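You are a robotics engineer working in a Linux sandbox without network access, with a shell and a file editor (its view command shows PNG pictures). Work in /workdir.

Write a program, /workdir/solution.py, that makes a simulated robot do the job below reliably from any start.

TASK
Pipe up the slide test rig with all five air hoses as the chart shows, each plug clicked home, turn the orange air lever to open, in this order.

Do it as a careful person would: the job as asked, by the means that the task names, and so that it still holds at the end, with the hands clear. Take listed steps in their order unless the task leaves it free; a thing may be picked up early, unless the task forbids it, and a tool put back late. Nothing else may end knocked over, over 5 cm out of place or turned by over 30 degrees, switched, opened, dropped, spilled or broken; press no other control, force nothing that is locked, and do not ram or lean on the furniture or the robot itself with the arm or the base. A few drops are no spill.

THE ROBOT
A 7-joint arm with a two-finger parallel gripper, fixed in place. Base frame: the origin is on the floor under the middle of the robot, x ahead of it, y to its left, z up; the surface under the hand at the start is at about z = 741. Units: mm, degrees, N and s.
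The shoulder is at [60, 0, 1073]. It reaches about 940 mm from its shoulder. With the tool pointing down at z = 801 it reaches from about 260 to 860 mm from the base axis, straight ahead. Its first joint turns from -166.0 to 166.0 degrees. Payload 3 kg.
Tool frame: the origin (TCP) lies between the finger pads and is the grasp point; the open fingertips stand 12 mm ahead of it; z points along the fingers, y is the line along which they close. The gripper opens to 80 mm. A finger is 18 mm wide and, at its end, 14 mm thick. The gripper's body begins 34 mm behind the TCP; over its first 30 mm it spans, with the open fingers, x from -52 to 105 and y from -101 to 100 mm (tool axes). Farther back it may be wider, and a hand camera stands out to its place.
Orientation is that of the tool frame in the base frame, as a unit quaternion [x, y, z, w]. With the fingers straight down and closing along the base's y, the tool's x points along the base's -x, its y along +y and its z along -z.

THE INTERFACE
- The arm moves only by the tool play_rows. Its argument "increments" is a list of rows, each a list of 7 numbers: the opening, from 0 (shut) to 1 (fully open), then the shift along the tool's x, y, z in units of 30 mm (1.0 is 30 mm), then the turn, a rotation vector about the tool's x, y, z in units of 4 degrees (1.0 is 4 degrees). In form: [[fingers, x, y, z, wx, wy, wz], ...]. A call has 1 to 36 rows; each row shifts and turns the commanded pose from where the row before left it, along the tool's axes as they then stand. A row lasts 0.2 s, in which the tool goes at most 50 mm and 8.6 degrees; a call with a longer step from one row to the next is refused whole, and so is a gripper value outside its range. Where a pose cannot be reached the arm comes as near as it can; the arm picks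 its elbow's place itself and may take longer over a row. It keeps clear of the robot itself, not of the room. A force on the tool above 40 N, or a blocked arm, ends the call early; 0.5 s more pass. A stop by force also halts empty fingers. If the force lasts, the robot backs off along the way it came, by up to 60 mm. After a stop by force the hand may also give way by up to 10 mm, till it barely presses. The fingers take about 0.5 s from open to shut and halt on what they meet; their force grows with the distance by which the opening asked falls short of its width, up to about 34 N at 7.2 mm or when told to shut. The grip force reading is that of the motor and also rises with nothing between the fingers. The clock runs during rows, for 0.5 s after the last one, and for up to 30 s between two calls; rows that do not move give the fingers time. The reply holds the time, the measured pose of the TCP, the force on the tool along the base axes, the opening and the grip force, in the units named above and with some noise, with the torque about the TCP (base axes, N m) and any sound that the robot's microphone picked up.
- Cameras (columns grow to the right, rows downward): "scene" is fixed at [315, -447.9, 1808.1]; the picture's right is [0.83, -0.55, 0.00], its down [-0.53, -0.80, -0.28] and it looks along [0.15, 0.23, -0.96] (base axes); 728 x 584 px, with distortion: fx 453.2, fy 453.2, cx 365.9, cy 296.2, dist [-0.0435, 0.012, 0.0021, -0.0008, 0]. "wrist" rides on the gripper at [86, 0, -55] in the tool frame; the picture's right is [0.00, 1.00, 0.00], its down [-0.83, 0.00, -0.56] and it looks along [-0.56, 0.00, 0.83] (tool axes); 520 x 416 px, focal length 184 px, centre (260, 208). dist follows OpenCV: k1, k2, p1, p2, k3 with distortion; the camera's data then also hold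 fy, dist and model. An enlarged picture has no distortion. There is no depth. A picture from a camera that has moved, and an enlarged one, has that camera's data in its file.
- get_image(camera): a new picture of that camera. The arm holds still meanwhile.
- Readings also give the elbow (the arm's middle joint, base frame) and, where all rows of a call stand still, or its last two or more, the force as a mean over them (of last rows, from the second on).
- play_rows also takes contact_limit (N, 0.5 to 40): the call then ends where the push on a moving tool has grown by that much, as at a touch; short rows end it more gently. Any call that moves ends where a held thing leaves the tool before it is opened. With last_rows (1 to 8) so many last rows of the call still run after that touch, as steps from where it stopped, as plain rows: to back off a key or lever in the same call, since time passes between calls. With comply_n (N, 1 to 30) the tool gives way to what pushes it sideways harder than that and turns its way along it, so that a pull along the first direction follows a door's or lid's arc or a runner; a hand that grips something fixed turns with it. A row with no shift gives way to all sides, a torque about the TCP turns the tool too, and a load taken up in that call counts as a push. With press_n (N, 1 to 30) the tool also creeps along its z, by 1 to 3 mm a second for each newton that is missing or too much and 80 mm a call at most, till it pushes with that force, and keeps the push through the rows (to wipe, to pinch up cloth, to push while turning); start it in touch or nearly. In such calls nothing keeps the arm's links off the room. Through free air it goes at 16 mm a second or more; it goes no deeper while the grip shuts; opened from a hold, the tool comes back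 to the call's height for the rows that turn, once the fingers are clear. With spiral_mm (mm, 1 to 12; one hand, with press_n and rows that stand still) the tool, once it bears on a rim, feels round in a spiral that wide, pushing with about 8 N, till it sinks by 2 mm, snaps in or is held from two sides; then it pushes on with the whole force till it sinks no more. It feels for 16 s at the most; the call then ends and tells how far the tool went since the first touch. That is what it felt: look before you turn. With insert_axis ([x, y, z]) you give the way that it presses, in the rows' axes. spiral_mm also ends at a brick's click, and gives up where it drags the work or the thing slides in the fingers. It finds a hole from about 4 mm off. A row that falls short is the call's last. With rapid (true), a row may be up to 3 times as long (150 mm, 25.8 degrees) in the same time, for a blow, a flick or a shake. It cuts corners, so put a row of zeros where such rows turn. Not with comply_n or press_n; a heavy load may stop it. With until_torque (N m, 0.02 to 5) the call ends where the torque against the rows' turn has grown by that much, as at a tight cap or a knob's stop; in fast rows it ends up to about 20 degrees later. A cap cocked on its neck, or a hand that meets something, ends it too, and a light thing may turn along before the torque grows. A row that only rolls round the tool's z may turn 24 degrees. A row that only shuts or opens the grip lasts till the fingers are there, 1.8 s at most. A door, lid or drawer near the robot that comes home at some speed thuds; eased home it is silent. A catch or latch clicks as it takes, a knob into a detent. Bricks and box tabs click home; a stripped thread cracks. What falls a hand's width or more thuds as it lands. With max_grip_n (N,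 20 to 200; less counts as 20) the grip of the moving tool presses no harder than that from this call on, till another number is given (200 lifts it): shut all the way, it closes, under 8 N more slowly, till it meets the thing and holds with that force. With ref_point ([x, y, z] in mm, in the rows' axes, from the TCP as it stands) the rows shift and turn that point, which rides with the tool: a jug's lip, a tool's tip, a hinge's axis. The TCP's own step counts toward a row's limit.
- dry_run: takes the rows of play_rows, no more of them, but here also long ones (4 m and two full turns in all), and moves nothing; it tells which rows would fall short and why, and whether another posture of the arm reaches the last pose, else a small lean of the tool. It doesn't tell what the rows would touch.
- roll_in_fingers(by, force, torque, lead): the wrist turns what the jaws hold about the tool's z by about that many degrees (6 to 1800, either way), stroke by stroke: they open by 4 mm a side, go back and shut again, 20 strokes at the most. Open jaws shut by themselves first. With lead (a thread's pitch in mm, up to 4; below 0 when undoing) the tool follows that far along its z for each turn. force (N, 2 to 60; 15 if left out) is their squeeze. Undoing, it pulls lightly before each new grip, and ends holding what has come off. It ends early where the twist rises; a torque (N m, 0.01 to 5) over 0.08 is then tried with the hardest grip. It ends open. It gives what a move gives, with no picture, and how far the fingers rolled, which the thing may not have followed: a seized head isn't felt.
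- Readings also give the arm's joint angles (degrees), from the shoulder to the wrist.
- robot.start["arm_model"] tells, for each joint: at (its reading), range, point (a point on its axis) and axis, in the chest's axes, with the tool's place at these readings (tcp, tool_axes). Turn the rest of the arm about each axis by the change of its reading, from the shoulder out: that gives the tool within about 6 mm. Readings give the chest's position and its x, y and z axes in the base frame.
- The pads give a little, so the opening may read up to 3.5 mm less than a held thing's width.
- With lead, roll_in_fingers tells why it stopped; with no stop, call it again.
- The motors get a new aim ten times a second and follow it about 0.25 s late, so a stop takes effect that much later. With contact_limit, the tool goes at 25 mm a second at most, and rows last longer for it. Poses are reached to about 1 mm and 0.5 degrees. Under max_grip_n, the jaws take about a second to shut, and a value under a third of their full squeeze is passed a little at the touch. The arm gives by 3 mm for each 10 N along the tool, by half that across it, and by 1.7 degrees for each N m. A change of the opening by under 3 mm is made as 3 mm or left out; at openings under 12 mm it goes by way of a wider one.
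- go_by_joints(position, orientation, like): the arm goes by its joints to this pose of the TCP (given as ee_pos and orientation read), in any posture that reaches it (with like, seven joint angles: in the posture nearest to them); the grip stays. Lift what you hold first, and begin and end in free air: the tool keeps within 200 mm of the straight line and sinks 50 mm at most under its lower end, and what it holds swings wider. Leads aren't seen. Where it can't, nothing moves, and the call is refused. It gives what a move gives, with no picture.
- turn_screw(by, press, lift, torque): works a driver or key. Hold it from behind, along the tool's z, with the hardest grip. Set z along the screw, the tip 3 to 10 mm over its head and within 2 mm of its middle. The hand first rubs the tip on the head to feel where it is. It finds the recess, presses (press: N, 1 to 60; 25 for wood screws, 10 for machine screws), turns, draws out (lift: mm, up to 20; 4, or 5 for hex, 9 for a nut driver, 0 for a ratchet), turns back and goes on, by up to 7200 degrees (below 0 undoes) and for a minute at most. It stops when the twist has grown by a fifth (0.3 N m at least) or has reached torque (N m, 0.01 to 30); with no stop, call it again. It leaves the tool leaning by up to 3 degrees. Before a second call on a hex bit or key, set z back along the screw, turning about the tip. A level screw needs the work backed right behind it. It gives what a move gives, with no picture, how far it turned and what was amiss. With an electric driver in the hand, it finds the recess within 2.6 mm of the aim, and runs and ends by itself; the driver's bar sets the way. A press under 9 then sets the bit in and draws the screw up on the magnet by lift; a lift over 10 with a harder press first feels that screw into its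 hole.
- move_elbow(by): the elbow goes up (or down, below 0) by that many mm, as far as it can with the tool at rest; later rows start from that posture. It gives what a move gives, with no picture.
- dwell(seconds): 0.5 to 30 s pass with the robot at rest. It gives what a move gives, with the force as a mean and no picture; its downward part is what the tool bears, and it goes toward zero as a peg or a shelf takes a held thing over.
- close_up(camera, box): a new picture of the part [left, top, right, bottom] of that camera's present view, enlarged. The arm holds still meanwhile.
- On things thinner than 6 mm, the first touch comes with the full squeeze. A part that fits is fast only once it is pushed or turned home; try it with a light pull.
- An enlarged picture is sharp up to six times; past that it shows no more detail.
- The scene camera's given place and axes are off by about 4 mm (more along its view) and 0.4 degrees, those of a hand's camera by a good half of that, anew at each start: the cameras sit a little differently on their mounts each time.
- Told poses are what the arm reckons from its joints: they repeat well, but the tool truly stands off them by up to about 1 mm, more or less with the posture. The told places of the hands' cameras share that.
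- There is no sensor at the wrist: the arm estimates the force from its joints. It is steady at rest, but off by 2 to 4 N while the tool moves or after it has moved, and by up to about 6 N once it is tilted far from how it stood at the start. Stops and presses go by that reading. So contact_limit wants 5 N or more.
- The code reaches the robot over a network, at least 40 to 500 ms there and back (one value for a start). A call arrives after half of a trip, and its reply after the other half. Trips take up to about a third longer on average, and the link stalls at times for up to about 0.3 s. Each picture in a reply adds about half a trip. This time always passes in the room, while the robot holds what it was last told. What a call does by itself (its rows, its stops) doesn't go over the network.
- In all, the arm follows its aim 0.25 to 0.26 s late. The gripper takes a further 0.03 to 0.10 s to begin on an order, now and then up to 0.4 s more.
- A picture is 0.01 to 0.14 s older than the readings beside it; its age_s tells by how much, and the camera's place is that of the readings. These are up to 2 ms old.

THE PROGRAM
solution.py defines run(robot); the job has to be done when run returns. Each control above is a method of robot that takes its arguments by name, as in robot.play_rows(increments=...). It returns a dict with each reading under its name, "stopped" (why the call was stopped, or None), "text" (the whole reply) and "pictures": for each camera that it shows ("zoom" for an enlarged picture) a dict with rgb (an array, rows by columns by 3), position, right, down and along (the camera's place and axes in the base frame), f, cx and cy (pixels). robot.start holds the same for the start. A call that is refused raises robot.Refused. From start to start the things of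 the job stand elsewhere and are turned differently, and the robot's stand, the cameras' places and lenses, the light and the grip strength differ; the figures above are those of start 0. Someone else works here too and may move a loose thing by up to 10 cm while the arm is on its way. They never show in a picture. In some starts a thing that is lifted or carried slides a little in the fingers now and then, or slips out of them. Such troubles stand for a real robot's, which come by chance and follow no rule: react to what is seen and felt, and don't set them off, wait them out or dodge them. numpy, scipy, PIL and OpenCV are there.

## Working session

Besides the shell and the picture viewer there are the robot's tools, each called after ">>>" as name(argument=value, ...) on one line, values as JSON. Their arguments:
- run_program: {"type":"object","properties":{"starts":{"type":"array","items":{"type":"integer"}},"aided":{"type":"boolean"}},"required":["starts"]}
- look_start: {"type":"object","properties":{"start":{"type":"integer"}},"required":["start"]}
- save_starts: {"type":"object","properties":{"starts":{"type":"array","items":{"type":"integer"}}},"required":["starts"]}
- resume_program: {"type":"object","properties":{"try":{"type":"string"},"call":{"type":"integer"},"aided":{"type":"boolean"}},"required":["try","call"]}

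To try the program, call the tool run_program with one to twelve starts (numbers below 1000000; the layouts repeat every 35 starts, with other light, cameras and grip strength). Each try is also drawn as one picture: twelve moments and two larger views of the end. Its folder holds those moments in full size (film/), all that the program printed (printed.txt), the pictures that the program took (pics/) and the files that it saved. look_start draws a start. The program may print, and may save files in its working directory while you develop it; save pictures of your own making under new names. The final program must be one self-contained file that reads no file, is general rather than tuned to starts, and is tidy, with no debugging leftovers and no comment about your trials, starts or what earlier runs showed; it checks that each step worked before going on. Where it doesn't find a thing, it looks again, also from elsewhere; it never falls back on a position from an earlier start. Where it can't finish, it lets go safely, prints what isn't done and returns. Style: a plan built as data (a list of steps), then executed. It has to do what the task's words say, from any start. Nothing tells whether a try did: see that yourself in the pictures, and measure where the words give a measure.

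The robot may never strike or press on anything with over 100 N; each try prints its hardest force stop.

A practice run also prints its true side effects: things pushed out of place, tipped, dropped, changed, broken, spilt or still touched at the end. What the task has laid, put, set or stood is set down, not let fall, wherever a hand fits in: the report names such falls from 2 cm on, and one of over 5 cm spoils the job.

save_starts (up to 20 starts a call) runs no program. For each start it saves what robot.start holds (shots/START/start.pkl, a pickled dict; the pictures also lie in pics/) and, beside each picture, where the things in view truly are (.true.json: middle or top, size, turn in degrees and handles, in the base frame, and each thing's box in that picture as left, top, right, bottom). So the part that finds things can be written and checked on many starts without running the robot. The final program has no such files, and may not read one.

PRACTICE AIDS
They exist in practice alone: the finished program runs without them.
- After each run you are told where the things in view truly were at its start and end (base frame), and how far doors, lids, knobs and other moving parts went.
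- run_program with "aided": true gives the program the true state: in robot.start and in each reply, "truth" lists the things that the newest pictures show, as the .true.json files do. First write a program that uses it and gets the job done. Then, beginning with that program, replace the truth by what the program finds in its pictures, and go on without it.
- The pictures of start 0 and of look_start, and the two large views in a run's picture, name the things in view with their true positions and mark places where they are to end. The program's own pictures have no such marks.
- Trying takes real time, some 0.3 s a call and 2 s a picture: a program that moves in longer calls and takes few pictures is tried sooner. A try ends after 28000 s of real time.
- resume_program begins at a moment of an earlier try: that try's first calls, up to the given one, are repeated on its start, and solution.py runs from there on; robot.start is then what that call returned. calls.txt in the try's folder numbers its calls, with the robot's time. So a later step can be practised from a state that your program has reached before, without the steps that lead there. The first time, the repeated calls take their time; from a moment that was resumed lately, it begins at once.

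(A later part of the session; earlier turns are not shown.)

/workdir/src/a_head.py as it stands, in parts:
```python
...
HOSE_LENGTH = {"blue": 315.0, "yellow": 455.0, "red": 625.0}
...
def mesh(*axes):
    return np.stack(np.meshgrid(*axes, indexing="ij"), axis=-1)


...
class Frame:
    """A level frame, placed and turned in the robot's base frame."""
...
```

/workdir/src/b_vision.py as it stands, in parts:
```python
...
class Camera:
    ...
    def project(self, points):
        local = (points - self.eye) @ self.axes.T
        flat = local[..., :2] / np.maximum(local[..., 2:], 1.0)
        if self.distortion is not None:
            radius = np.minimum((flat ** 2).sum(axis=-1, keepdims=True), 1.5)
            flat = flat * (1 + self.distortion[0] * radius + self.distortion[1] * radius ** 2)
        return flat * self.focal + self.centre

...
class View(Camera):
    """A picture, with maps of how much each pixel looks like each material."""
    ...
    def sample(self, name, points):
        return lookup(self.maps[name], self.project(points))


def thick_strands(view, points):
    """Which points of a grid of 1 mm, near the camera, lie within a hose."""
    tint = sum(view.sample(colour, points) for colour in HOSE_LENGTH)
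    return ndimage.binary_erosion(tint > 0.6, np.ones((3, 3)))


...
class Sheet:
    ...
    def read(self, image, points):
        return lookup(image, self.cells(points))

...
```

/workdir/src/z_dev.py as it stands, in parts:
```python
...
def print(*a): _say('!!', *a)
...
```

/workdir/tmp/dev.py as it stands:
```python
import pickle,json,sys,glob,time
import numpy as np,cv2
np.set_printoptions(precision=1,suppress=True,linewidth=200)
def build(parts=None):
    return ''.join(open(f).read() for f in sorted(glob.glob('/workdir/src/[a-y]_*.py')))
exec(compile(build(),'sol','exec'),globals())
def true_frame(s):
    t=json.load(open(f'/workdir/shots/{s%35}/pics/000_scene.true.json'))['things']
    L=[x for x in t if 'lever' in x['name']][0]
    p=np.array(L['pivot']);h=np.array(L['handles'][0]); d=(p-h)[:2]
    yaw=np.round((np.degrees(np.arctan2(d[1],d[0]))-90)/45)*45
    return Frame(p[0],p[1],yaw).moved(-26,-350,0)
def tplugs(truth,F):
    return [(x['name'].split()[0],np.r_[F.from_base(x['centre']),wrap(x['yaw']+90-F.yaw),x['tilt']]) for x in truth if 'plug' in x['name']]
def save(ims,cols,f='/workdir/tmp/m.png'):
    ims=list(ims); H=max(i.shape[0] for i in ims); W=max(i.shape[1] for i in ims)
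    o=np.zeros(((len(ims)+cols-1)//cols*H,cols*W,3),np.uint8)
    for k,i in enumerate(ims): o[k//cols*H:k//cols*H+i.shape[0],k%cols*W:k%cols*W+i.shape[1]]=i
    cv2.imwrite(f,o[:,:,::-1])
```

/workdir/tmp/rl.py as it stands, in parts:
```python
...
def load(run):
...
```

```bash
cd /workdir; cat src/e_job.py
```

```text
# --------------------------------------------------------------------- job

SURVEY_POSE = np.array([-91.0, 30.0, TABLE_Z + 366.0, 0.0, -22.0])
TABLE_LOW, TABLE_HIGH = (-380, -500), (0, 560)
CLEAR_Z = RIG_TOP + 20.0
CARRY_Z = PORT_Z + 24.0
PORT_VIEWS = [((-170, 0, CLEAR_Z + 50, 0), VALVE_PORTS),
              ((-50, 0, CLEAR_Z, 35), VALVE_PORTS),
              ((-50, 0, CLEAR_Z, -35), VALVE_PORTS),
              ((-55, -190, CLEAR_Z, 0), ("SHUT B", "OPEN B")),
              ((-50, 270, CLEAR_Z, 0), ("SHUT A", "OPEN A", "AIR"))]
ATTEMPTS = {"find_rig": 4, "connect": 45, "check_hoses": 5, "open_lever": 6}


def changed(pose, **parts):
    """A copy of a tool pose with some of a, u, z, yaw and tilt replaced."""
    return np.array([parts.get(name, value) for name, value in zip(("a", "u", "z", "yaw", "tilt"), pose)], float)


class Fitter:
    """Carries out the steps of the plan.

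    Each step takes the number of the attempt, makes one move, and gives True once it is seen to be done.
    """

    def __init__(self, robot):
        self.arm = Arm(robot)
        self.scene = None
        self.plugged = {}       # the poses of the plugs that stick in ports
        self.home = set()       # the ports in which a plug has clicked home
        self.joined = []        # the pairs of ports that are seen to be joined by one hose
        self.failed_at = []     # the places where a grasp came to nothing
        self.way_back = []      # the poses that bring what is held back to where it lay

    def perform(self, action, *details):
        for attempt in range(ATTEMPTS[action]):
            try:
                if getattr(self, action)(attempt, *details):
                    return True
            except Setback as setback:
                print(f"{action} {' '.join(details)}: {setback}")
            self.scene = None
            try:
                self.let_go()
            except Setback as setback:
                print(f"letting go: {setback}")
        return False

    # Finding the rig.

    def find_rig(self, attempt):
        arm = self.arm
        pictures = itertools.chain([] if attempt else arm.robot.start["pictures"].values(), self.look_around(attempt))
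        frame = next(filter(None, (find_mat(View(picture, Frame())) for picture in pictures)), None)
        if frame is None:
            raise Setback("the mat in front of the rig is not to be seen")
        arm.frame, arm.mount = frame, np.zeros(6)
        arm.swing(changed(SURVEY_POSE, u=SURVEY_POSE[1] + 25 * attempt, z=SURVEY_POSE[2] + 40))
        arm.frame = find_mat(View(arm.picture("wrist"), Frame())) or frame
        self.find_ports()
        return self.measure_ports()

    def look_around(self, attempt):
        arm = self.arm
        arm.frame = Frame()
        for azimuth in np.roll([0, -50, 50], attempt):
            arm.swing(np.r_[400 * unit(azimuth), TABLE_Z + 450, azimuth, -15])
            yield from (arm.picture(camera) for camera in ("wrist", "scene"))

    def look_at_ports(self, pose, ports):
        self.arm.travel(*self.rise(), pose, opening=80, rest=1)
        sides = [PORTS[port] + aside for port in ports for aside in (-45, 45)]
        return self.arm.look_at(lattice([0], sides, [PORT_Z - 25, PORT_Z + 25]))

    def find_ports(self):
        """Correct the rig's frame by the valve block's ports, from a safe distance."""
        shift = find_port_row(self.look_at_ports(np.array([-170, 0, CLEAR_Z + 50, 0, 14]), VALVE_PORTS))
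        if shift is None:
            raise Setback("the valve block's ports are not to be seen")
        self.arm.frame = self.arm.frame.moved(*shift, 0.0)

    def measure_ports(self):
        """Fit the rig's place and the hand camera's mount to the ports, seen from several sides."""
        arm = self.arm
        sightings = []
        for (a, u, z, yaw), ports in PORT_VIEWS:
            view = self.look_at_ports(np.array([a, u, z, yaw, 14]), ports)
            bores = {port: find_bore(view, port, 6) for port in ports}
            sightings += [(view.picture, port, view.project(bore)) for port, bore in bores.items() if bore is not None]
            if len(sightings) > 10:
                arm.frame, arm.mount, misfit = adjust(arm.frame, arm.mount, sightings)
        if len(sightings) < 14 or misfit > 2.0:
            raise Setback("the ports could not be measured")
        return True

    # Looking at the table.

    def rise(self):
        pose = self.arm.pose
        return [changed(pose, z=CLEAR_Z)] if pose[2] < CLEAR_Z - 2 else []

    def survey(self, aside=0.0, check=False):
        """Look over the whole table from so far to the side.

        A plug that has clicked may be hidden by a hose; it is doubted only if asked, or if one was heard to come out.
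        """
        arm, pose = self.arm, changed(SURVEY_POSE, u=SURVEY_POSE[1] + aside)
        arm.move(*self.rise(), pose, rest=1)
        if np.abs(arm.reading["joint angles"])[[2, 4]].max() > 40 or length(arm.pose - pose) > 5:
            arm.swing(pose)
        view = arm.look_wide()
        popped = arm.heard("pop")
        if popped or check:
            self.home = {port for port in sorted(self.home, key=PORTS.get)
                         if is_seen_home(view, port) or self.still_home(port, popped)}
        self.joined = [ports for ports in self.joined if ports <= self.home]
        poses = {port: seated_pose(port) if port in self.home else find_in_port(view, port) for port in PORTS}
        self.plugged = {port: pose for port, pose in poses.items()
                        if port in self.home or pose is not None and self.setbacks(pose[:2]) < 6}
        self.scene = Scene(view, TABLE_LOW, TABLE_HIGH, self.plugged)

    def still_home(self, port, popped):
        """Whether a port still holds its plug, by a look from near by."""
        view = self.look_at_ports(np.array([-55, np.clip(PORTS[port], -200, 300), CLEAR_Z, 0, 14]), [port])
        return is_seen_home(view, port) or not popped and find_bore(view, port, 3) is None

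    def look_down(self, place, yaw):
        """Look straight down on a place from near by, so that heights do not mislead."""
        arm = self.arm
        poses = [np.r_[place + 72 * unit(turn), TABLE_Z + 145, turn, -10] for turn in (yaw, yaw / 2, 0)]
        pose = next((pose for pose in poses if arm.posture(pose) is not None), np.r_[place, TABLE_Z + 145, 0, 0])
        arm.travel(pose, opening=40, rest=1)
        view = arm.look_at(at_height(place + 72 * unit(np.arange(0, 360, 30)), HOSE_Z))
        return Scene(view, np.round(place) - 90, np.minimum(np.round(place) + 90, [0, np.inf]), {})

    def setbacks(self, places):
        return sum(3.0 * (length(places - other) < 15) for other in self.failed_at)

    # Handling plugs and hoses.

    def take(self, options, feel=0.0):
        """Come straight down on the best of these grasps, feeling that much deeper for the mat, and shut the jaws."""
        arm = self.arm
        tried = []
        for grasp in feasible(arm, options, self.plugged):
            pose = grasp.pose
            if len(tried) < 6 and all(length(pose[3:] - other) > 1 for other in tried):
                tried.append(pose[3:])
                if arm.can_follow(changed(pose, z=CLEAR_Z), pose):
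                    break
        else:
            raise Setback("the hand cannot get there" if options else "there is no room for the jaws")
        arm.travel(changed(pose, z=CLEAR_Z), changed(pose, z=pose[2] + 45), changed(pose, z=pose[2] + 14),
                   pace=(48, 40, 16), opening=grasp.opening)
        self.lower(pose, feel)
        if arm.pose[2] > pose[2] + 6:
            raise Setback("a finger came down on something")
        if not arm.grip(0):
            arm.move(changed(arm.pose, z=arm.pose[2] + 0.7))
            arm.grip(0)
        self.way_back = []
        return grasp

    def lower(self, pose, feel=0.0):
        """Come down the last few millimetres to a pose, and ease off if something is touched."""
        arm = self.arm
        free = arm.move(changed(pose, z=pose[2] + 4), changed(pose, z=pose[2] - feel), pace=(5, 1.1), contact_limit=6)
        if feel or not free:
            arm.move(changed(arm.pose, z=arm.pose[2] + 0.7))

    def carry(self, *poses, **options):
        """Lift what is held, bring it far enough from the rig to turn it, and go through the poses."""
        start = self.arm.pose
        lifted = changed(start, z=CARRY_Z)
        turning = np.linspace(start[3], poses[0][3], 12)
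        for a in np.arange(start[0], start[0] - 130, -10):
            if all(hand_is_clear(changed(lifted, a=a, yaw=yaw), 14, ()) for yaw in turning):
                break
        backed = changed(lifted, a=a)
        share = min(30 / max(length(poses[0][:2] - backed[:2]), 1), 1)
        turned = changed(backed + share * (poses[0] - backed), yaw=poses[0][3])
        self.way_back = self.way_back or [turned, backed, lifted, changed(start, z=start[2] + 14)]
        self.arm.travel(lifted, backed, *[turned] * (self.arm.posture(turned) is not None), *poses, pace=30, **options)

    def set_down(self, pose, opening, run_up=0.0):
        """Carry what is held to a pose on the table, the last `run_up` mm forward, and let go of it."""
        self.carry(np.r_[pose[:2] - run_up * unit(pose[3]), CARRY_Z, pose[3:]], changed(pose, z=pose[2] + 14))
        self.lower(pose)
        self.arm.grip(opening)

    def find_strand(self, hose, node, yaw):
        """The grasps for one node of a hose, at the height at which two near views show it."""
        arm, place = self.arm, hose.path[node]
        heading = bearing(hose.path[node + 2] - hose.path[node - 2])
        scene = self.look_down(place, yaw)
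        above, pose = scene.sheet.view, arm.pose
        sides = [pose + np.r_[55 * unit(heading + turn), 0, 0, 0] for turn in (90, -90)]
        arm.travel(min(sides, key=lambda side: (arm.posture(side) is None, length(side[:2] - [-190, 100]))), rest=1)
        beside = arm.look_at(np.vstack([at_height(place + 50 * unit(np.arange(0, 360, 30)), z)
                                        for z in (HOSE_Z, HOSE_Z + 40)]))
        spot = locate(hose, node, self.scene.sheet.view, [above, beside])
        seen_at = above.cast(spot, HOSE_Z)
        options = hose_grasps(scene, hose.colour, *stretch_about(scene.sheet, hose.colour, seen_at, heading))
        for option in options:
            option.pose[:3] += np.r_[spot[:2] - seen_at, max(spot[2] - HOSE_Z - 5, 0)]
        return options

    def tug(self, hose, stuck):
        """Draw a hose along the table so that the plugs that are `stuck` can be taken."""
        plan = plan_tug(self.arm, self.scene, hose, stuck, self.plugged, self.setbacks)
        if plan is None:
            raise Setback(f"the {hose.colour} hose offers no hold")
        node, grasp, goal = plan
        self.failed_at.append(grasp.pose[:2])
        self.take([option for option in self.find_strand(hose, node, grasp.pose[3])
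                   if abs(option.pose[3] - grasp.pose[3]) < 60 and option.cost < grasp.cost + 4], feel=3.0)
        if not 0.8 < self.arm.width < 4.2:
            raise Setback(f"the jaws are not cleanly on the {hose.colour} hose")
        self.set_down(goal, 20)
        self.failed_at.pop()

    def turn_round(self, hose, end, lag):
        """Turn the held plug as far toward its port as the wrist allows, and lay it down."""
        headings = np.arange(YAW_RANGE[0], YAW_RANGE[1] + 1, 15) + lag
        spots = free_spots(self.scene, hose, end, end.pose[:2], headings[np.argsort(np.abs(headings))[:6]],
                           self.setbacks)
        tilt = self.arm.aim[4]
        options = [Grasp(cost, np.array([a, u, touch_height(tilt) + 1.5, heading - lag, tilt]), 22)
                   for cost, a, u, heading in spots]
        spot = next(feasible(self.arm, options, self.plugged), None)
        if spot is None:
            raise Setback(f"there is no room to turn the {hose.colour} plug round")
        self.set_down(spot.pose, 22)

    def lay_ready(self, hose, end, hold, port):
        """Lay the held plug on a free spot near its port, to be taken anew."""
        old_tilt, tilt = np.clip(-hold.turn[1], 0, 20), best_tilt(port)
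        for _, a, u, heading in free_spots(self.scene, hose, end, np.array([-100, PORTS[port]]),
                                           np.arange(-45, 46, 15), self.setbacks):
            laid = hold.tool(np.r_[[a, u] + PLUG_HALF * unit(heading), PLUG_Z + 0.5], heading, old_tilt)
            laid[2] = max(laid[2], touch_height(old_tilt) + 1.0)
            anew = np.r_[[a, u] + HOLD_AT * unit(heading), touch_height(tilt), heading, tilt]
            if all(hand_is_clear(pose, 22, self.plugged) and self.arm.posture(pose) is not None
                   for pose in (laid, anew)):
                return self.set_down(laid, 22, run_up=50)
        raise Setback(f"there is no room to lay the {hose.colour} plug down")

    def plug_in(self, hose, end, grasp, port, winding, limit):
        """Take one plug, by a grasp that costs less than `limit`, and push it home in its port."""
        arm, colour = self.arm, hose.colour
        self.failed_at.append(end.pose[:2])
        scene = self.look_down(end.pose[:2], grasp.pose[3])
        near = [other for other in scene.ends[colour]
                if length(other.pose[:2] - end.pose[:2]) < (12 if end.seen else 45)
                and (end.seen or length(other.pose[:2] - hose.ends[0].pose[:2]) > 12)]
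        if not near:
            raise Setback(f"the {colour} plug is not where it was expected")
        plug = min(near, key=lambda other: length(other.pose[:2] - end.pose[:2]))
        stub = trace_hose(scene.sheet, colour, plug.point(-PLUG_HALF - 1)[:2], plug.pose[3] + 180, limit=40)[None][1]
        options = plug_grasps(scene, colour, plug, stub, port, winding)
        grasp = self.take([option for option in options if option.cost < limit])
        if not 9.5 < arm.width < 13:
            raise Setback(f"the jaws are not cleanly on the {colour} plug")
        if grasp.lag:
            self.turn_round(hose, end, grasp.lag)
        else:
            hold = Hold.as_planned(arm.pose)
            if hold.tilt_for(port) is not None:
                hold = self.insert(port, hold)
            if port not in self.home:
                self.lay_ready(hose, end, hold, port)
        self.failed_at.pop()

    def sight(self, port, hold):
        """How the plug sits in the jaws (None if that is not plain) and where the port's bore is, from one picture."""
        arm = self.arm
        plug = expected = hold.plug(arm.pose)
        view = arm.look_at(np.vstack([port_place(port) + lattice([0], [-9, 9], [-9, 9]),
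                                      expected[:3] + lattice([-28], [-10, 10], [-10, 8])]))
        for _ in range(2):
            plug, sharpness = fit_plug(view, PORT_COLOURS[port], plug, [3.5, 1, 2.5, 1.5, 6], held=True)
            if sharpness > 0.55 and abs(plug[4] - expected[4]) < 8 and length(plug[:3] - expected[:3]) < 5:
                break
        bore = find_bore(view, port, 3.5)
        return Hold(arm.pose, plug) if sharpness > 0.4 else None, port_place(port) if bore is None else bore

    def insert(self, port, hold):
        """Carry the held plug to the port and push till it clicks. Gives how it was last held."""
        arm = self.arm
        front = hold.tool([-38, PORTS[port], PORT_Z - 2], 0, hold.tilt_for(port))
        self.carry(changed(front, a=-110, z=CARRY_Z), front, rest=1)
        for _ in range(2):
            if arm.width < 9:
                raise Setback("the plug slipped out of the jaws")
            seen, bore = self.sight(port, hold)
            hold = seen or hold
            if seen is None or hold.tilt_for(port) is None:
                break
            home = hold.tool(bore + [SEATED_A + PLUG_HALF, 0, 0.7], 0, hold.tilt_for(port))
            if self.push(home):
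                self.home.add(port)
                break
            arm.travel(changed(home, a=home[0] - 20), front, pace=10, loaded=True, rest=1)
        return hold

    def push(self, home):
        """Push the held plug to the pose `home`, and past it till it clicks; then let go."""
        arm = self.arm
        arm.heard("snap")
        if not arm.move(changed(home, a=home[0] - 15), changed(home, a=home[0] - 5), pace=(10, 2.5)):
            return False
        if arm.pose[0] < home[0] - 8.3:
            return False
        for depth in (8.0, 11.0):
            arm.move(changed(home, a=home[0] + depth), pace=2.5, loaded=True)
            if arm.heard("snap"):
                arm.move(changed(arm.aim, a=arm.pose[0] - 1), pace=5, loaded=True)
                arm.grip(22)
                return True
            if arm.force[0] < -26 or arm.reading["stopped"]:
                break
        return False

    def draw_out(self, port):
        """Take the plug that sticks in a port and draw it out. Gives how it is held."""
        arm, plug = self.arm, self.plugged[port]
        pose = np.array([plug[0] + HOLD_AT, PORTS[port], PORT_Z + 7, 0, best_tilt(port)])
        self.failed_at.append(plug[:2])
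        arm.travel(changed(pose, a=-80, z=CLEAR_Z), changed(pose, z=CLEAR_Z), changed(pose, z=pose[2] + 25), opening=22)
        arm.move(pose, pace=5, contact_limit=6)
        arm.grip(0)
        self.way_back = []
        if not 9.5 < arm.width < 14:
            raise Setback(f"the jaws are not cleanly on the plug in {port}")
        self.failed_at.pop()
        self.home.discard(port)
        hold = Hold(arm.pose, plug)
        arm.travel(changed(arm.pose, a=-68), pace=8)
        self.way_back = [np.array([-125, PORTS[port], z, 0, pose[4]]) for z in (CARRY_Z, touch_height(pose[4]) + 15)]
        return hold

    def hooked_side(self):
        """Raise the hand, and give the side (1 or -1) of a finger that a hose comes up with, or else 0."""
        arm, reach = self.arm, round(self.arm.width / 2) + 24
        grid = mesh([FINGER_WIDTH / 2], np.arange(-reach, reach + 1), np.arange(-30, 9))[0]
        before = True
        for _ in range(2):
            arm.move(changed(arm.pose, z=arm.pose[2] + 34), pace=20)
            points = arm.pose[:3] + grid @ tool_axes(*arm.pose[3:]).T
            strands = thick_strands(arm.look_at(points.reshape(-1, 3)), points)
            hanging = strands & before
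            if hanging.sum() < 5:
                return 0
            before = ndimage.binary_dilation(strands, iterations=2)
        return 1 if grid[hanging][:, 1].mean() > 0 else -1

    def shed(self, side):
        """Draw the open hand sideways, low over the table, so that a hose slides off the finger on that side."""
        arm, pose = self.arm, self.arm.pose
        sweep = 45 * side * unit(pose[3] + 90)
        middle = np.clip(pose[:2], [-265 + abs(sweep[0]), -300], [-130 - abs(sweep[0]), 400])
        start, end = (np.r_[place, touch_height(0) + 15, pose[3], 0] for place in (middle - sweep, middle + sweep))
        arm.move(changed(start, z=pose[2]), start, pace=15)
        arm.grip(70)
        arm.move(end, pace=8)

    def let_go(self):
        """Put down whatever is still held, back where it came from, and raise the hand with nothing on it."""
        arm = self.arm
        if arm.opening == 0:
            if arm.width > 0.8 and self.way_back:
                pose, above = arm.pose, self.way_back[-1]
                arm.move(changed(pose, a=min(pose[0], -110), z=CARRY_Z), *self.way_back, pace=20)
                self.lower(changed(above, z=above[2] - 13))
            arm.grip(min(max(arm.width + 10, 22), 80))
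        for turn in (1, 1, -1, 1):
            side = self.hooked_side() if self.rise() else 0
            if not side:
                break
            print("A hose hangs on a finger; laying it off.")
            self.shed(side * turn)
        arm.move(*self.rise(), pace=25)

    # Connecting the hoses.

    def pick_hose(self, colour, ports):
        """The hose that is already in one of these ports, or else the loose one nearest to them."""
        hoses = [hose for hose in self.scene.hoses(colour, self.joined)
                 if all(end.port in (None, *ports) for end in hose.ends)]
        if not hoses:
            raise Setback(f"no {colour} hose is to be seen")
        middle = np.mean([PORTS[port] for port in ports])
        return min(hoses, key=lambda hose: (all(end.port is None for end in hose.ends),
                                            abs(hose.path[:, 1].mean() - middle) + 100 * (not hose.whole)))

    def advance(self, attempt, colour, ports):
        """Do the one next thing that brings this hose nearer to its ports; later attempts are less choosy."""
        for port in ports:
            if port in self.plugged and port not in self.home:
                self.insert(port, self.draw_out(port))
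                return
        hose = self.pick_hose(colour, ports)
        limit = GOOD_ENOUGH + np.clip(attempt - 8, 0, 12)
        options, stuck = [], []
        for end, port, winding in assign_ports(hose, ports):
            if attempt % 16 > 11:
                winding = wrist_yaw(winding)
            grasps = plug_grasps(self.scene, colour, end, hose.leaving(end)[:10], port, winding)
            grasp = next(feasible(self.arm, grasps, self.plugged), None)
            cost = np.inf if grasp is None else grasp.cost if end.seen else GOOD_ENOUGH - 1
            cost += self.setbacks(end.pose[:2]) + snag_cost(hose, hose.node(end), np.array([-110, PORTS[port]]))
            if cost < limit:
                options.append((cost + 4.0 * hampers(hose, end, port), end, grasp, port, winding))
            else:
                stuck.append(end)
        if options:
            _, end, grasp, port, winding = min(options, key=lambda option: option[0])
            if not stuck or attempt > 3 or stuck[0].pose[0] < -130 and not hampers(hose, end, port):
                self.plug_in(hose, end, grasp, port, winding, limit + 0.5)
                return
        self.tug(hose, stuck)

    def stray_end(self, colour, ports):
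        """A plug in one of these ports whose hose is seen to run elsewhere than to the other, with that hose."""
        for hose in self.scene.hoses(colour, self.joined):
            inside = [end for end in hose.ends if end.port in ports]
            if hose.whole and len(inside) == 1:
                return hose, inside[0]
        return None

    def connect(self, attempt, colour, *ports):
        """Join two ports by one hose."""
        if self.scene is None:
            self.survey((0, 0, 0, 0, 90, -90)[attempt % 6])
        if not self.home.issuperset(ports):
            self.advance(attempt, colour, ports)
            return False
        for aside in (110, -110, 0):
            stray = self.stray_end(colour, ports)
            if stray is None:
                self.joined.append(set(ports))
                return True
            self.survey(aside)
        hose, end = stray
        self.lay_ready(hose, end, self.draw_out(end.port), end.port)
        return False

    def check_hoses(self, attempt):
        """Look at all the plugs once more, and put right whatever has come out again."""
        self.survey(check=True)
        undone = [hose for hose in CHART if set(hose[1:]) not in self.joined]
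        if not all(self.perform("connect", *hose) for hose in undone):
            raise Setback(f"not all the hoses are in their ports after check {attempt + 1}")
        return not undone

    # Opening the air.

    def lever_angle(self, aside):
        """How far the lever is turned from shut, as seen from above."""
        arm = self.arm
        arm.travel(*self.rise(), np.r_[LEVER_PIVOT + [-20, aside - 10], LEVER_Z + 110, 0, -10], opening=80, rest=1)
        view = arm.look_at(at_height(LEVER_PIVOT + 75 * unit(np.arange(0, 360, 30)), LEVER_Z))
        angles = np.arange(-20.0, 111)
        spokes = LEVER_PIVOT + np.arange(20, 52, 4)[:, None, None] * unit(-90 - angles)
        orange = view.sample("orange", at_height(spokes, LEVER_Z - 2)).mean(axis=0)
        if orange.max() < 0.6:
            raise Setback("the lever is not to be seen")
        return angles[orange > 0.85 * orange.max()].mean()

    def open_lever(self, attempt):
        """Take the lever by its end and swing it round to its stop."""
        arm = self.arm
        angle = self.lever_angle(-15 * (attempt // 2))
        if angle > 84:
            arm.move(SURVEY_POSE)
            return True
        arc = [np.r_[LEVER_PIVOT + LEVER_ARM * unit(-90 - turned), LEVER_Z, 90 - turned, 0]
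               for turned in np.linspace(angle, 92, 16)]
        arm.travel(changed(arc[0], z=LEVER_Z + 60), changed(arc[0], z=LEVER_Z + 30), opening=32)
        arm.move(arc[0], pace=5, contact_limit=8)
        self.way_back = []
        arm.grip(0)
        arm.move(*arc[1:])
        arm.grip(32)
        arm.move(changed(arm.pose, z=LEVER_Z + 60), pace=20)
        return False


PLAN = [("find_rig",),
        *[("connect", *hose) for hose in CHART],
        ("check_hoses",),
        ("open_lever",)]


def run(robot):
    fitter = Fitter(robot)
    for index, step in enumerate(PLAN):
        if not fitter.perform(*step):
            print("Not done:", "; ".join(" ".join(step) for step in PLAN[index:]))
            return
    print("All five hoses are plugged in and the air lever is open.")
```

```bash
cd /workdir; cat src/z_dev.py; cat tmp/mk.sh tmp/res.py tmp/sn1.py tmp/pc.py tmp/brief.sh; ls runs | tail -20; cat runs/028_start17/calls.txt | tail -15; python3 tmp/pc.py 028_start17:2,7,8
```

```text
# ===== development only =====
import pickle as _pickle, time as _time, functools as _ft, traceback as _tb
np.set_printoptions(precision=1, suppress=True, linewidth=220)
_LOG = []
_ST = {'t': 0.0, 'n': 0, 'truth': None}
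_TXT = []
_print = print
def _say(*a):
    _TXT.append(' '.join(map(str, (f"[{_ST['t']:.0f}s c{len(_LOG)}]", *a))))
    if _ST.get('echo'): _print(_TXT[-1])
def print(*a): _say('!!', *a)
class _Rec:
    def __init__(s, r): s._r = r; s.start = r.start; s.Refused = r.Refused
    def __getattr__(s, name):
        def f(**kw):
            rep = getattr(s._r, name)(**kw)
            _ST['t'] = rep.get('time', _ST['t']); _ST['n'] += len(rep.get('pictures') or {})
            if rep.get('truth'): _ST['truth'] = rep['truth']
            c = dict(rep); c['pictures'] = {k: {**p, 'rgb': None} for k, p in (rep.get('pictures') or {}).items()}
            _LOG.append((name, kw, c))
            heard = [l for l in rep['text'].splitlines() if l.startswith('heard')]
            if rep['stopped'] or (heard and heard != ['heard: snap']): _say('   ', name, str(rep['stopped'])[:70], heard, 'F', rep.get('contact_force'))
            return rep
        return f
def _wrap(cls, name, before=None, after=None):
    g = getattr(cls, name)
    @_ft.wraps(g)
    def f(self, *a, **k):
        if before: before(self, *a, **k)
        r = g(self, *a, **k)
        if after: after(self, r, *a, **k)
        return r
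    setattr(cls, name, f)
def _flat(view, low, high):
    P = at_height(mesh(np.arange(low[0], high[0]), np.arange(low[1], high[1])), HOSE_Z)
    return cv2.remap(view.picture['rgb'], view.project(P).astype('f4'), None, cv2.INTER_LINEAR)
_SV = []
def _after_survey(self, r, *a, **k):
    sc = self.scene; _ST['fitter'] = self; _ST['survey_truth'] = _ST['truth']
    im = _flat(sc.sheet.view, TABLE_LOW, (25, TABLE_HIGH[1]))
    for c, es in sc.ends.items():
        for e in es:
            p = sc.sheet.view.cast(np.array([e.point(22), e.point(36)]), HOSE_Z)
            sc.sheet.draw(im, p, 2, (0, 255, 255) if e.port else (255, 0, 255))
    _SV.append([im, f"{len(_SV)} c{len(_LOG)}"])
    _say(f'survey {len(_SV)-1}', ' '.join(f"{c[0]}:" + ','.join((f"{e.port}({e.pose[0]:.0f})" + ('' if e.port in self.home else '?')) if e.port else f"({e.pose[0]:.0f} {e.pose[1]:.0f} {e.pose[3]:.0f})" for e in es) for c, es in sc.ends.items()))
_wrap(Fitter, 'survey', after=_after_survey)
def _after_pick(self, h, *a):
    self.scene.sheet.draw(_SV[-1][0], h.path, 1, (255, 255, 255))
    for p in h.path[h.covered]: self.scene.sheet.draw(_SV[-1][0], p + 5 * unit(np.arange(0, 361, 45)), 1, (255, 0, 255))
    if not h.whole: _say('hose not whole', [e.seen for e in h.ends])
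_wrap(Fitter, 'pick_hose', after=_after_pick)
def _b_plug(self, hose, end, grasp, port, *a):
    _say('PLUG', hose.colour, port, end.pose[[0, 1, 3]], f'cost {grasp.cost:.1f}', grasp.pose, f'lag {grasp.lag} wind {a[0]:.0f}')
    _SV[-1][1] += ' plug ' + port
    self.scene.sheet.draw(_SV[-1][0], end.pose[:2] + 26 * unit(np.arange(0, 361, 20)), 1, (255, 255, 255))
_wrap(Fitter, 'plug_in', before=_b_plug)
_wrap(Fitter, 'tug', before=lambda self, h, *a: _say('TUG', h.colour, [e.pose[[0, 1, 3]] for e in a[0]]))
def _b_down(self, pose, *a, **k):
    _say('  set down', pose); _SV[-1][1] += ' down'
    self.scene.sheet.draw(_SV[-1][0], np.array([self.arm.pose[:2], pose[:2]]), 2, (255, 128, 255))
_wrap(Fitter, 'set_down', before=_b_down)
_wrap(Fitter, 'take', after=lambda self, g, o, **k: _say(f'  took cost {g.cost:.1f} lag {g.lag:.0f}', g.pose, f'open {g.opening:.0f} dz {self.arm.pose[2]-g.pose[2]:.1f} w', self.arm.width, 'j', np.array(self.arm.reading['joint angles']).round()))
_wrap(Fitter, 'sight', after=lambda self, r, port, e: _say('!! no sight') if r[0] is None else _say('  sight', r[0].plug(self.arm.pose) - np.r_[self.arm.pose[:4], 0], f'tilt {self.arm.pose[4]:.0f}', 'bore', r[1][1:] - [PORTS[port], PORT_Z], 'w', self.arm.width))
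def _after_move(self, r, *poses, **k):
    if k.get('pace') in (2.5, (10, 2.5)): _ST.setdefault('push', []).append(f"{poses[-1][0]-_ST['home'][0]:.0f}:" + str(np.r_[(self.pose - _ST['home'])[[0, 2]], self.force[[0, 2]]]))
_wrap(Arm, 'move', after=_after_move)
_wrap(Fitter, 'push', before=lambda self, h: _ST.update(home=h, push=[]), after=lambda self, r, h: _say('  push', r, *_ST['push']))
_wrap(Fitter, 'measure_ports', after=lambda self, r: _say('frame', self.arm.frame.origin, round(self.arm.frame.yaw, 2), 'mount', self.arm.mount))
_wrap(Fitter, 'lay_ready', before=lambda self, *a: _say('  LAY READY'))
_wrap(Fitter, 'still_home', after=lambda self, r, *a: _say('  still home?', *a, r))
_wrap(Fitter, 'shed', before=lambda self, s: _say('  shed', s, self.arm.pose))
_wrap(Fitter, 'stray_end', after=lambda self, r, *a: r and _say('STRAY', r[1].port))
_wrap(Fitter, 'draw_out', before=lambda self, p: _say('DRAW OUT', p))
_wrap(Fitter, 'lever_angle', after=lambda self, r, a: _say('lever', r))
_wrap(Arm, 'can_follow', after=lambda self, r, *p: r or _say('  dry run fails', p[-1]))
_wrap(Arm, 'swing', before=lambda self, p: _say('  swing', self.reading['joint angles']))
_locate = locate
def locate(hose, node, *a):
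    s = _locate(hose, node, *a); _say('  strand', s[:2] - hose.path[node], f'h {s[2] - HOSE_Z:.0f}'); return s
_run = run
def run(robot):
    t0 = _time.time()
    try:
        _run(_Rec(robot))
    except Exception:
        print(_tb.format_exc()[-1500:])
    _say('END real', round(_time.time() - t0), 'cpu', round(_time.process_time()))
    verdict = ''
    if _ST['truth'] and _ST.get('fitter'):
        fr = _ST['fitter'].arm.frame; got = []
        things = _ST.get('survey_truth') or []
        plugs = [x for x in things if 'plug' in x['name']]
        for x in plugs:
            p = fr.from_base(x['centre']); port = min(PORTS, key=lambda k: abs(PORTS[k] - p[1]))
            got.append((x['name'].split()[0], port if abs(PORTS[port] - p[1]) < 4 and p[0] > -15.5 and p[2] > 775 else '?'))
        pairs = sorted((a[0], *sorted((a[1], b[1]))) for a, b in zip(got[::2], got[1::2]))
        verdict = 'PAIRS OK' if pairs == sorted((c, *sorted(ps)) for c, *ps in CHART) else f'PAIRS {pairs}'
    _print(verdict, _TXT[-2][:150].replace('All five hoses are plugged in and the air lever is open.', 'done'), '| surveys', len(_SV), 'tugs', sum('TUG' in l for l in _TXT), 'setbacks', sum('!!' in l for l in _TXT) - 1, 'pops', sum('pop' in l for l in _TXT), 'lay', sum('LAY' in l for l in _TXT), 'hang', sum('hangs' in l for l in _TXT), 'stray', sum('STRAY' in l for l in _TXT))
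    if type(robot).__name__ == 'Replay': return
    open('log.txt', 'w').write('\n'.join(_TXT) + '\n')
    _pickle.dump(({k: v for k, v in robot.start.items() if k != 'pictures'}, _LOG), open('log.pkl', 'wb'))
    ims = []
    for im, label in _SV:
        im = cv2.resize(im[::-1, ::-1], None, fx=0.62, fy=0.62, interpolation=cv2.INTER_AREA)
        cv2.putText(im, label, (5, im.shape[0] - 6), 0, 0.55, (0, 0, 255), 2); ims.append(im)
    if ims:
        ims += [ims[0] * 0] * (-len(ims) % 3)
        cv2.imwrite('surveys.png', np.vstack([np.hstack(ims[k:k + 3]) for k in range(0, len(ims), 3)])[:, :, ::-1])
#!/bin/bash
cd /workdir
if [ "$1" = clean ]; then cat src/[a-y]_*.py > solution.py; else cat src/[a-z]_*.py > solution.py; fi
python3 -c "import ast;ast.parse(open('solution.py').read())" && wc -l solution.py
# usage: res.py snippet.py run... ; builds a dev solution that resumes with the frames of those runs
exec(open('/workdir/tmp/rl.py').read())
known=[]
for run_ in sys.argv[2:]:
    start,log=load(run_); T=text(run_)
    m=re.search(r'frame \[(.*?)\] (\S+) mount \[(.*?)\]',T)
    w=start['pictures']['wrist']
    known.append(dict(frame=[*map(float,m[1].split()),float(m[2])],mount=[*map(float,m[3].split())],arm_model=start['arm_model'],chest=start['chest position'],wrist={k:w[k] for k in('f','cx','cy')},
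        at={round(r['time'],1):(kw['increments'][-1][0]*80) for n,kw,r in log if n=='play_rows'},places=[r['ee_pos'] for n,kw,r in log if n=='play_rows']))
src=build()+open('/workdir/src/z_dev.py').read()+f'''
_KNOWN={known!r}
def _run(robot):
    s=dict(robot.start); k=min(_KNOWN,key=lambda k:length(np.array(k['places'])-s['ee_pos']).min())
    s.update({{'arm_model':k['arm_model'],'chest position':k['chest'],'pictures':{{'wrist':{{**k['wrist'],'rgb':np.zeros((416,520,3))}}}}}}); robot.start=s
    f=Fitter(robot); x,y,z,yaw=k['frame']; f.arm.frame=Frame(x,y,yaw,z); f.arm.mount=np.array(k['mount']); f.arm.aim=f.arm.pose
    f.arm.opening=list(k['at'].values())[length(np.array(k['places'])-s['ee_pos']).argmin()] if s['grip_width']<14 else s['grip_width']
    _ST['echo']=True
    snippet(f)
'''+open(sys.argv[1]).read()
open('/workdir/solution.py','w').write(src)
def snippet(f):
    f.let_go(); f.survey()
exec(open('/workdir/tmp/rl.py').read())
# usage: run:call,call ... shows the newest picture at or before each call
ims=[]
for a in sys.argv[1:]:
    run,ns=a.split(':'); start,log=load(run)
    for n in ns.split(','):
        k=int(n)-1
        while not log[k][2]['pictures']: k-=1
        im=cv2.resize(pic(log[k][2])['rgb'],(455,364),interpolation=cv2.INTER_AREA); cv2.putText(im,f'{run.split("start")[1]} c{k+1}',(5,20),0,0.6,(255,0,255),2); ims.append(im)
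save(ims,4)
#!/bin/bash
# compact view of a run's log
grep -v "sight\|push True\|swing\|frame\|hose not whole" /workdir/runs/$1/log.txt | sed -E 's/ j \[.*//; s/ +/ /g; s/\[ /[/g; s/(A2|A4|B2|B4|P|AIR|SHUT [AB]|OPEN [AB])\(-1[1234]\),?//g; s/\.[0-9]?([] ])/\1/g; s/stopped in row//; s/the force on the tool//' | cut -c1-${2:-150}
022_start7
022_start9
023_start4
023_start9
024_start10
024_start12
024_start13
024_start15
024_start16
024_start17
024_start18
024_start19
024_start21
024_start26
024_start31
024_start7
025_start15
026_start19
027_start31
028_start17
359 645.3 s play_rows
360 648.1 s play_rows
361 649.2 s play_rows
362 650.4 s play_rows
363 653.7 s play_rows
364 655.9 s play_rows
365 657.2 s play_rows
366 658.4 s play_rows
367 658.8 s close_up
368 660.3 s play_rows
369 660.7 s close_up
370 662.1 s play_rows
371 665.1 s play_rows
372 665.4 s close_up
373 665.9 s close_upTraceback (most recent call last):
  File "/workdir/tmp/pc.py", line 5, in <module>
    run,ns=a.split(':'); start,log=load(run)
                                   ~~~~^^^^^
  File "<string>", line 11, in load
FileNotFoundError: [Errno 2] No such file or directory: '/workdir/runs/028_start17/pics/000_scene.json'
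```

```bash
cd /workdir; ls runs/028_start17 runs/028_start17/pics runs/028_start17/film; cat runs/028_start17/printed.txt; cat tmp/rl.py; python3 tmp/pc.py 024_start17:362,367,370,371
```

```text
runs/028_start17:
calls.txt
film
film.png
log.pkl
log.txt
pics
printed.txt
solution.py
surveys.png

runs/028_start17/film:
00_0s.png
01_32s.png
02_67s.png
03_89s.png
04_118s.png
05_150s.png
06_214s.png
07_268s.png
08_332s.png
09_418s.png
10_583s.png
11_666s.png

runs/028_start17/pics:
416_zoom.json
416_zoom.png
418_zoom.json
418_zoom.png
421_zoom.json
421_zoom.png
422_zoom.json
422_zoom.png
[665s c8] survey 0 b:SHUT A(-15)?,A2(-13)?,B2(-13)?,SHUT B(-13)? y:OPEN A(-9)?,B4(-14)?,OPEN B(-13)? r:AIR(-13)?,P(-13)?
[665s c8] END real 12 cpu 3
 [665s c8] survey 0 b:SHUT A(-15)?,A2(-13)?,B2(-13)?,SHUT B(-13)? y:OPEN A(-9)?,B4(-14)?,OPEN B(-13)? r:AIR(-13)?,P(-13)? | surveys 1 tugs 0 setbacks -1 pops 0 lay 0 hang 0 stray 0
exec(open('/workdir/tmp/dev.py').read())
import re,os
def load(run):
    start,log=pickle.load(open(f'/workdir/runs/{run}/log.pkl','rb'))
    files=[f for f in sorted(glob.glob(f'/workdir/runs/{run}/pics/*.png'),key=lambda f:int(os.path.basename(f).split('_')[0])) if not os.path.basename(f).startswith('000')]
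    k=0
    for name,kw,rep in log:
        for cam,p in rep['pictures'].items():
            p['file']=files[k]; k+=1
    assert k==len(files),(k,len(files))
    start['pictures']={c:{**json.load(open(f'/workdir/runs/{run}/pics/000_{c}.json')),'rgb':cv2.imread(f'/workdir/runs/{run}/pics/000_{c}.png')[:,:,::-1].copy()} for c in ('scene','wrist')}
    return start,log
def pic(rep):
    p=list(rep['pictures'].values())[0]
    return {**p,'rgb':cv2.imread(p['file'])[:,:,::-1].copy()}
def text(run):
    f=f'/workdir/runs/{run}/log.txt'
    return open(f if os.path.exists(f) else f.replace('log.txt','printed.txt')).read()
class Dummy:
    class Refused(Exception): pass
    def __init__(s,start): s.start=start
def fitter(run):
    start,log=load(run); T=text(run)
    m=re.search(r'frame \[(.*?)\] (\S+) mount \[(.*?)\]',T); o=np.array(m[1].split(),float)
    f=Fitter(Dummy(start)); f.arm.frame=Frame(o[0],o[1],float(m[2]),o[2]); f.arm.mount=np.array(m[3].split(),float)
    calls={int(n):int(c) for c,n in re.findall(r'c(\d+)[^\]]*\] survey (\d+)',T)}
    def at(n):
        c=calls[n]; l,r=pic(log[c-2][2]),pic(log[c-1][2])
        f.scene=Scene(f.arm.view({**l,'rgb':np.hstack([l['rgb'],r['rgb']])}),TABLE_LOW,TABLE_HIGH,PORT_COLOURS)
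        f.plugged={e.port:e for es in f.scene.ends.values() for e in es if e.port}
    return f,at,log
```

View /workdir/tmp/m.png

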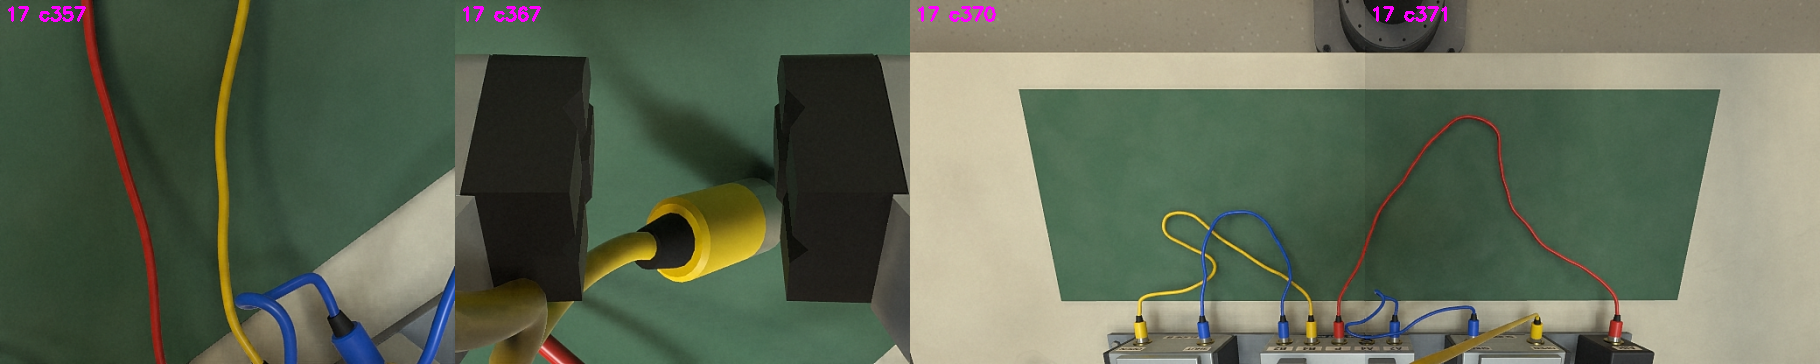

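```bash
cd /workdir; python3 -c "
import cv2,numpy as np,glob
ims=[cv2.resize(cv2.imread(f),(520,416)) for f in sorted(glob.glob('runs/028_start17/pics/*.png'))[:2]]+[cv2.resize(cv2.imread('runs/028_start17/film/11_666s.png'),(520,416))]
cv2.imwrite('tmp/m.png',np.hstack(ims))"; grep -n "c35[0-9]\]\|c36[0-9]\]" runs/024_start17/log.txt | cut -c1-220
```

```text
116:[635s c355] survey 22 b:B2(-13),SHUT B(-13),A2(-13),SHUT A(-15) y:B4(-13),OPEN B(-13),OPEN A(-13) r:P(-13),AIR(-13)
117:[635s c355] hose not whole [True, False]
118:[635s c355] TUG yellow [array([-22.7,  27.7, -18.9])]
119:[648s c360]     play_rows stopped in row 9: the force on the tool changed by as much as was aske [] F [0.5, 0.6, 0.1]
120:[650s c362]   took cost 0.1 [-93.   60.1 754.2 -37.2   0. ] open 17 dz 0.8 w 1.8 j [ 35.  43.  10. 108. -12.  31.  44.]
121:[650s c362]   set down [-148.   157.3  760.2  -65.4    0. ]
122:[654s c363]     play_rows None ['heard: pop'] F [2.2, 0.0, 0.5]
```

View /workdir/tmp/m.png

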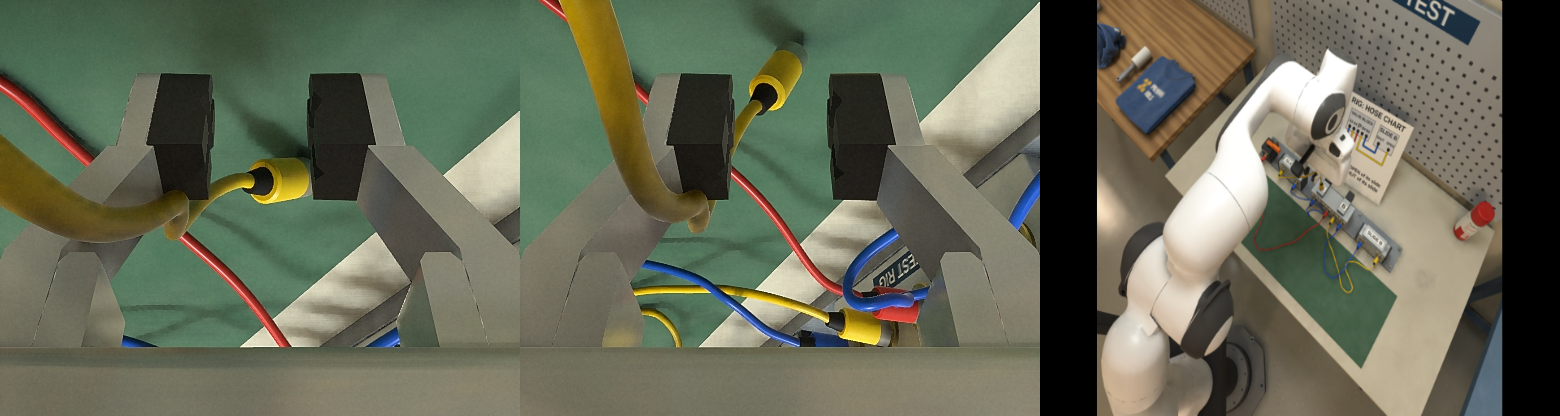

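```bash
cd /workdir; cat tmp/dev.py; cat > tmp/hk.py <<'E'
exec(open('/workdir/tmp/dev.py').read())
import os
out=[]
for run in ['028_start17','025_start15','026_start19','027_start31']:
    start,log=pickle.load(open(f'/workdir/runs/{run}/log.pkl','rb'))
    files=sorted(glob.glob(f'/workdir/runs/{run}/pics/*.png'),key=lambda f:int(os.path.basename(f).split('_')[0]))
    reps=[r for n,k,r in log if r['pictures']]
    for r,f in list(zip(reps,files))[:2]:
        p={**r['pictures']['zoom'],'rgb':cv2.imread(f)[:,:,::-1].copy()}
        last=[x for n,k,x in log if 'ee_pos' in x and x['time']<=r['time']][-1]
        v=View(p,Frame()); R=Rotation.from_quat(last['orientation']).as_matrix()
        reach=round(last['grip_width']/2)+24
        grid=mesh([9.],np.arange(-reach,reach+1),np.arange(-30,9))[0]
        pts=np.array(last['ee_pos'])+grid@R.T
        tint=sum(v.sample(c,pts) for c in HOSE_LENGTH); s=thick_strands(v,pts)
        im=p['rgb'].copy(); px=v.project(pts)
        for q,t,k in zip(px.reshape(-1,2),tint.ravel(),s.ravel()): cv2.circle(im,tuple(int(x) for x in q),1,(255,0,255) if k else (0,255,255) if t>0.6 else (128,128,128),-1 if t>0.6 else 0)
        out.append(im); print(run,s.sum())
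save(out,4)
E
python3 tmp/hk.py
```

```text
import pickle,json,sys,glob,time
import numpy as np,cv2
np.set_printoptions(precision=1,suppress=True,linewidth=200)
def build(parts=None):
    return ''.join(open(f).read() for f in sorted(glob.glob('/workdir/src/[a-y]_*.py')))
exec(compile(build(),'sol','exec'),globals())
def true_frame(s):
    t=json.load(open(f'/workdir/shots/{s%35}/pics/000_scene.true.json'))['things']
    L=[x for x in t if 'lever' in x['name']][0]
    p=np.array(L['pivot']);h=np.array(L['handles'][0]); d=(p-h)[:2]
    yaw=np.round((np.degrees(np.arctan2(d[1],d[0]))-90)/45)*45
    return Frame(p[0],p[1],yaw).moved(-26,-350,0)
def tplugs(truth,F):
    return [(x['name'].split()[0],np.r_[F.from_base(x['centre']),wrap(x['yaw']+90-F.yaw),x['tilt']]) for x in truth if 'plug' in x['name']]
def save(ims,cols,f='/workdir/tmp/m.png'):
    ims=list(ims); H=max(i.shape[0] for i in ims); W=max(i.shape[1] for i in ims)
    o=np.zeros(((len(ims)+cols-1)//cols*H,cols*W,3),np.uint8)
    for k,i in enumerate(ims): o[k//cols*H:k//cols*H+i.shape[0],k%cols*W:k%cols*W+i.shape[1]]=i
    cv2.imwrite(f,o[:,:,::-1])Traceback (most recent call last):
  File "/workdir/tmp/hk.py", line 10, in <module>
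    last=[x for n,k,x in log if 'ee_pos' in x and x['time']<=r['time']][-1]
                                                             ~^^^^^^^^
KeyError: 'time'
```

View /workdir/tmp/m.png

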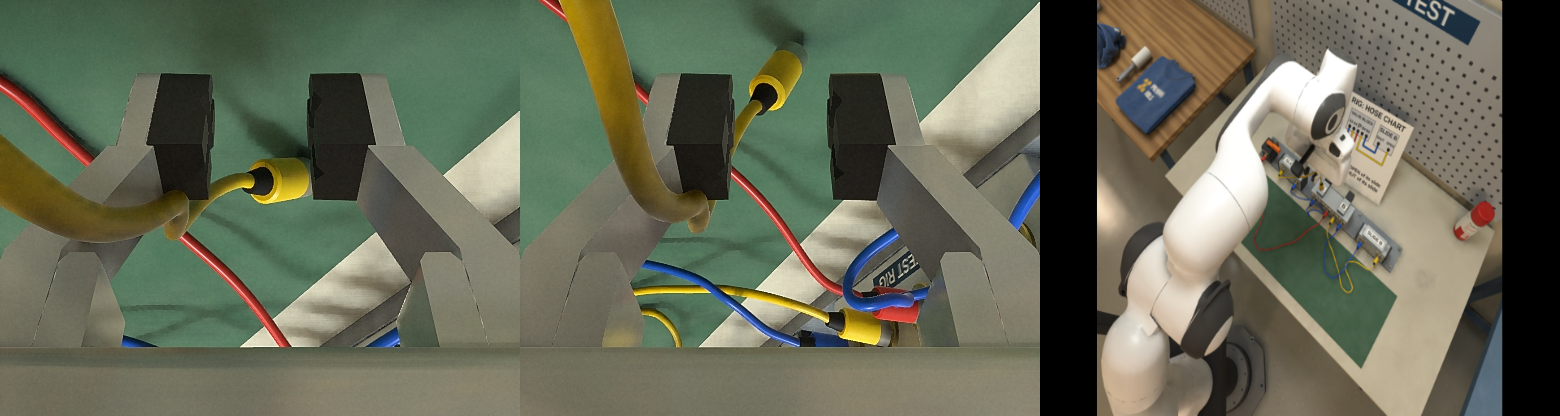

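```bash
cd /workdir; python3 - <<'E'
s=open('tmp/hk.py').read()
s=s.replace("reps=[r for n,k,r in log if r['pictures']]","reps=[i for i,(n,k,r) in enumerate(log) if r['pictures']]").replace("for r,f in list(zip(reps,files))[:2]:","for i,f in list(zip(reps,files))[:2]:\n        r=log[i][2]").replace("for n,k,x in log if 'ee_pos' in x and x['time']<=r['time']]","for n,k,x in log[:i] if 'ee_pos' in x]")
open('tmp/hk.py','w').write(s)
E
python3 tmp/hk.py
```

```text
028_start17 23
028_start17 46
025_start15 18
025_start15 18
026_start19 104
026_start19 24
027_start31 21
027_start31 5
```

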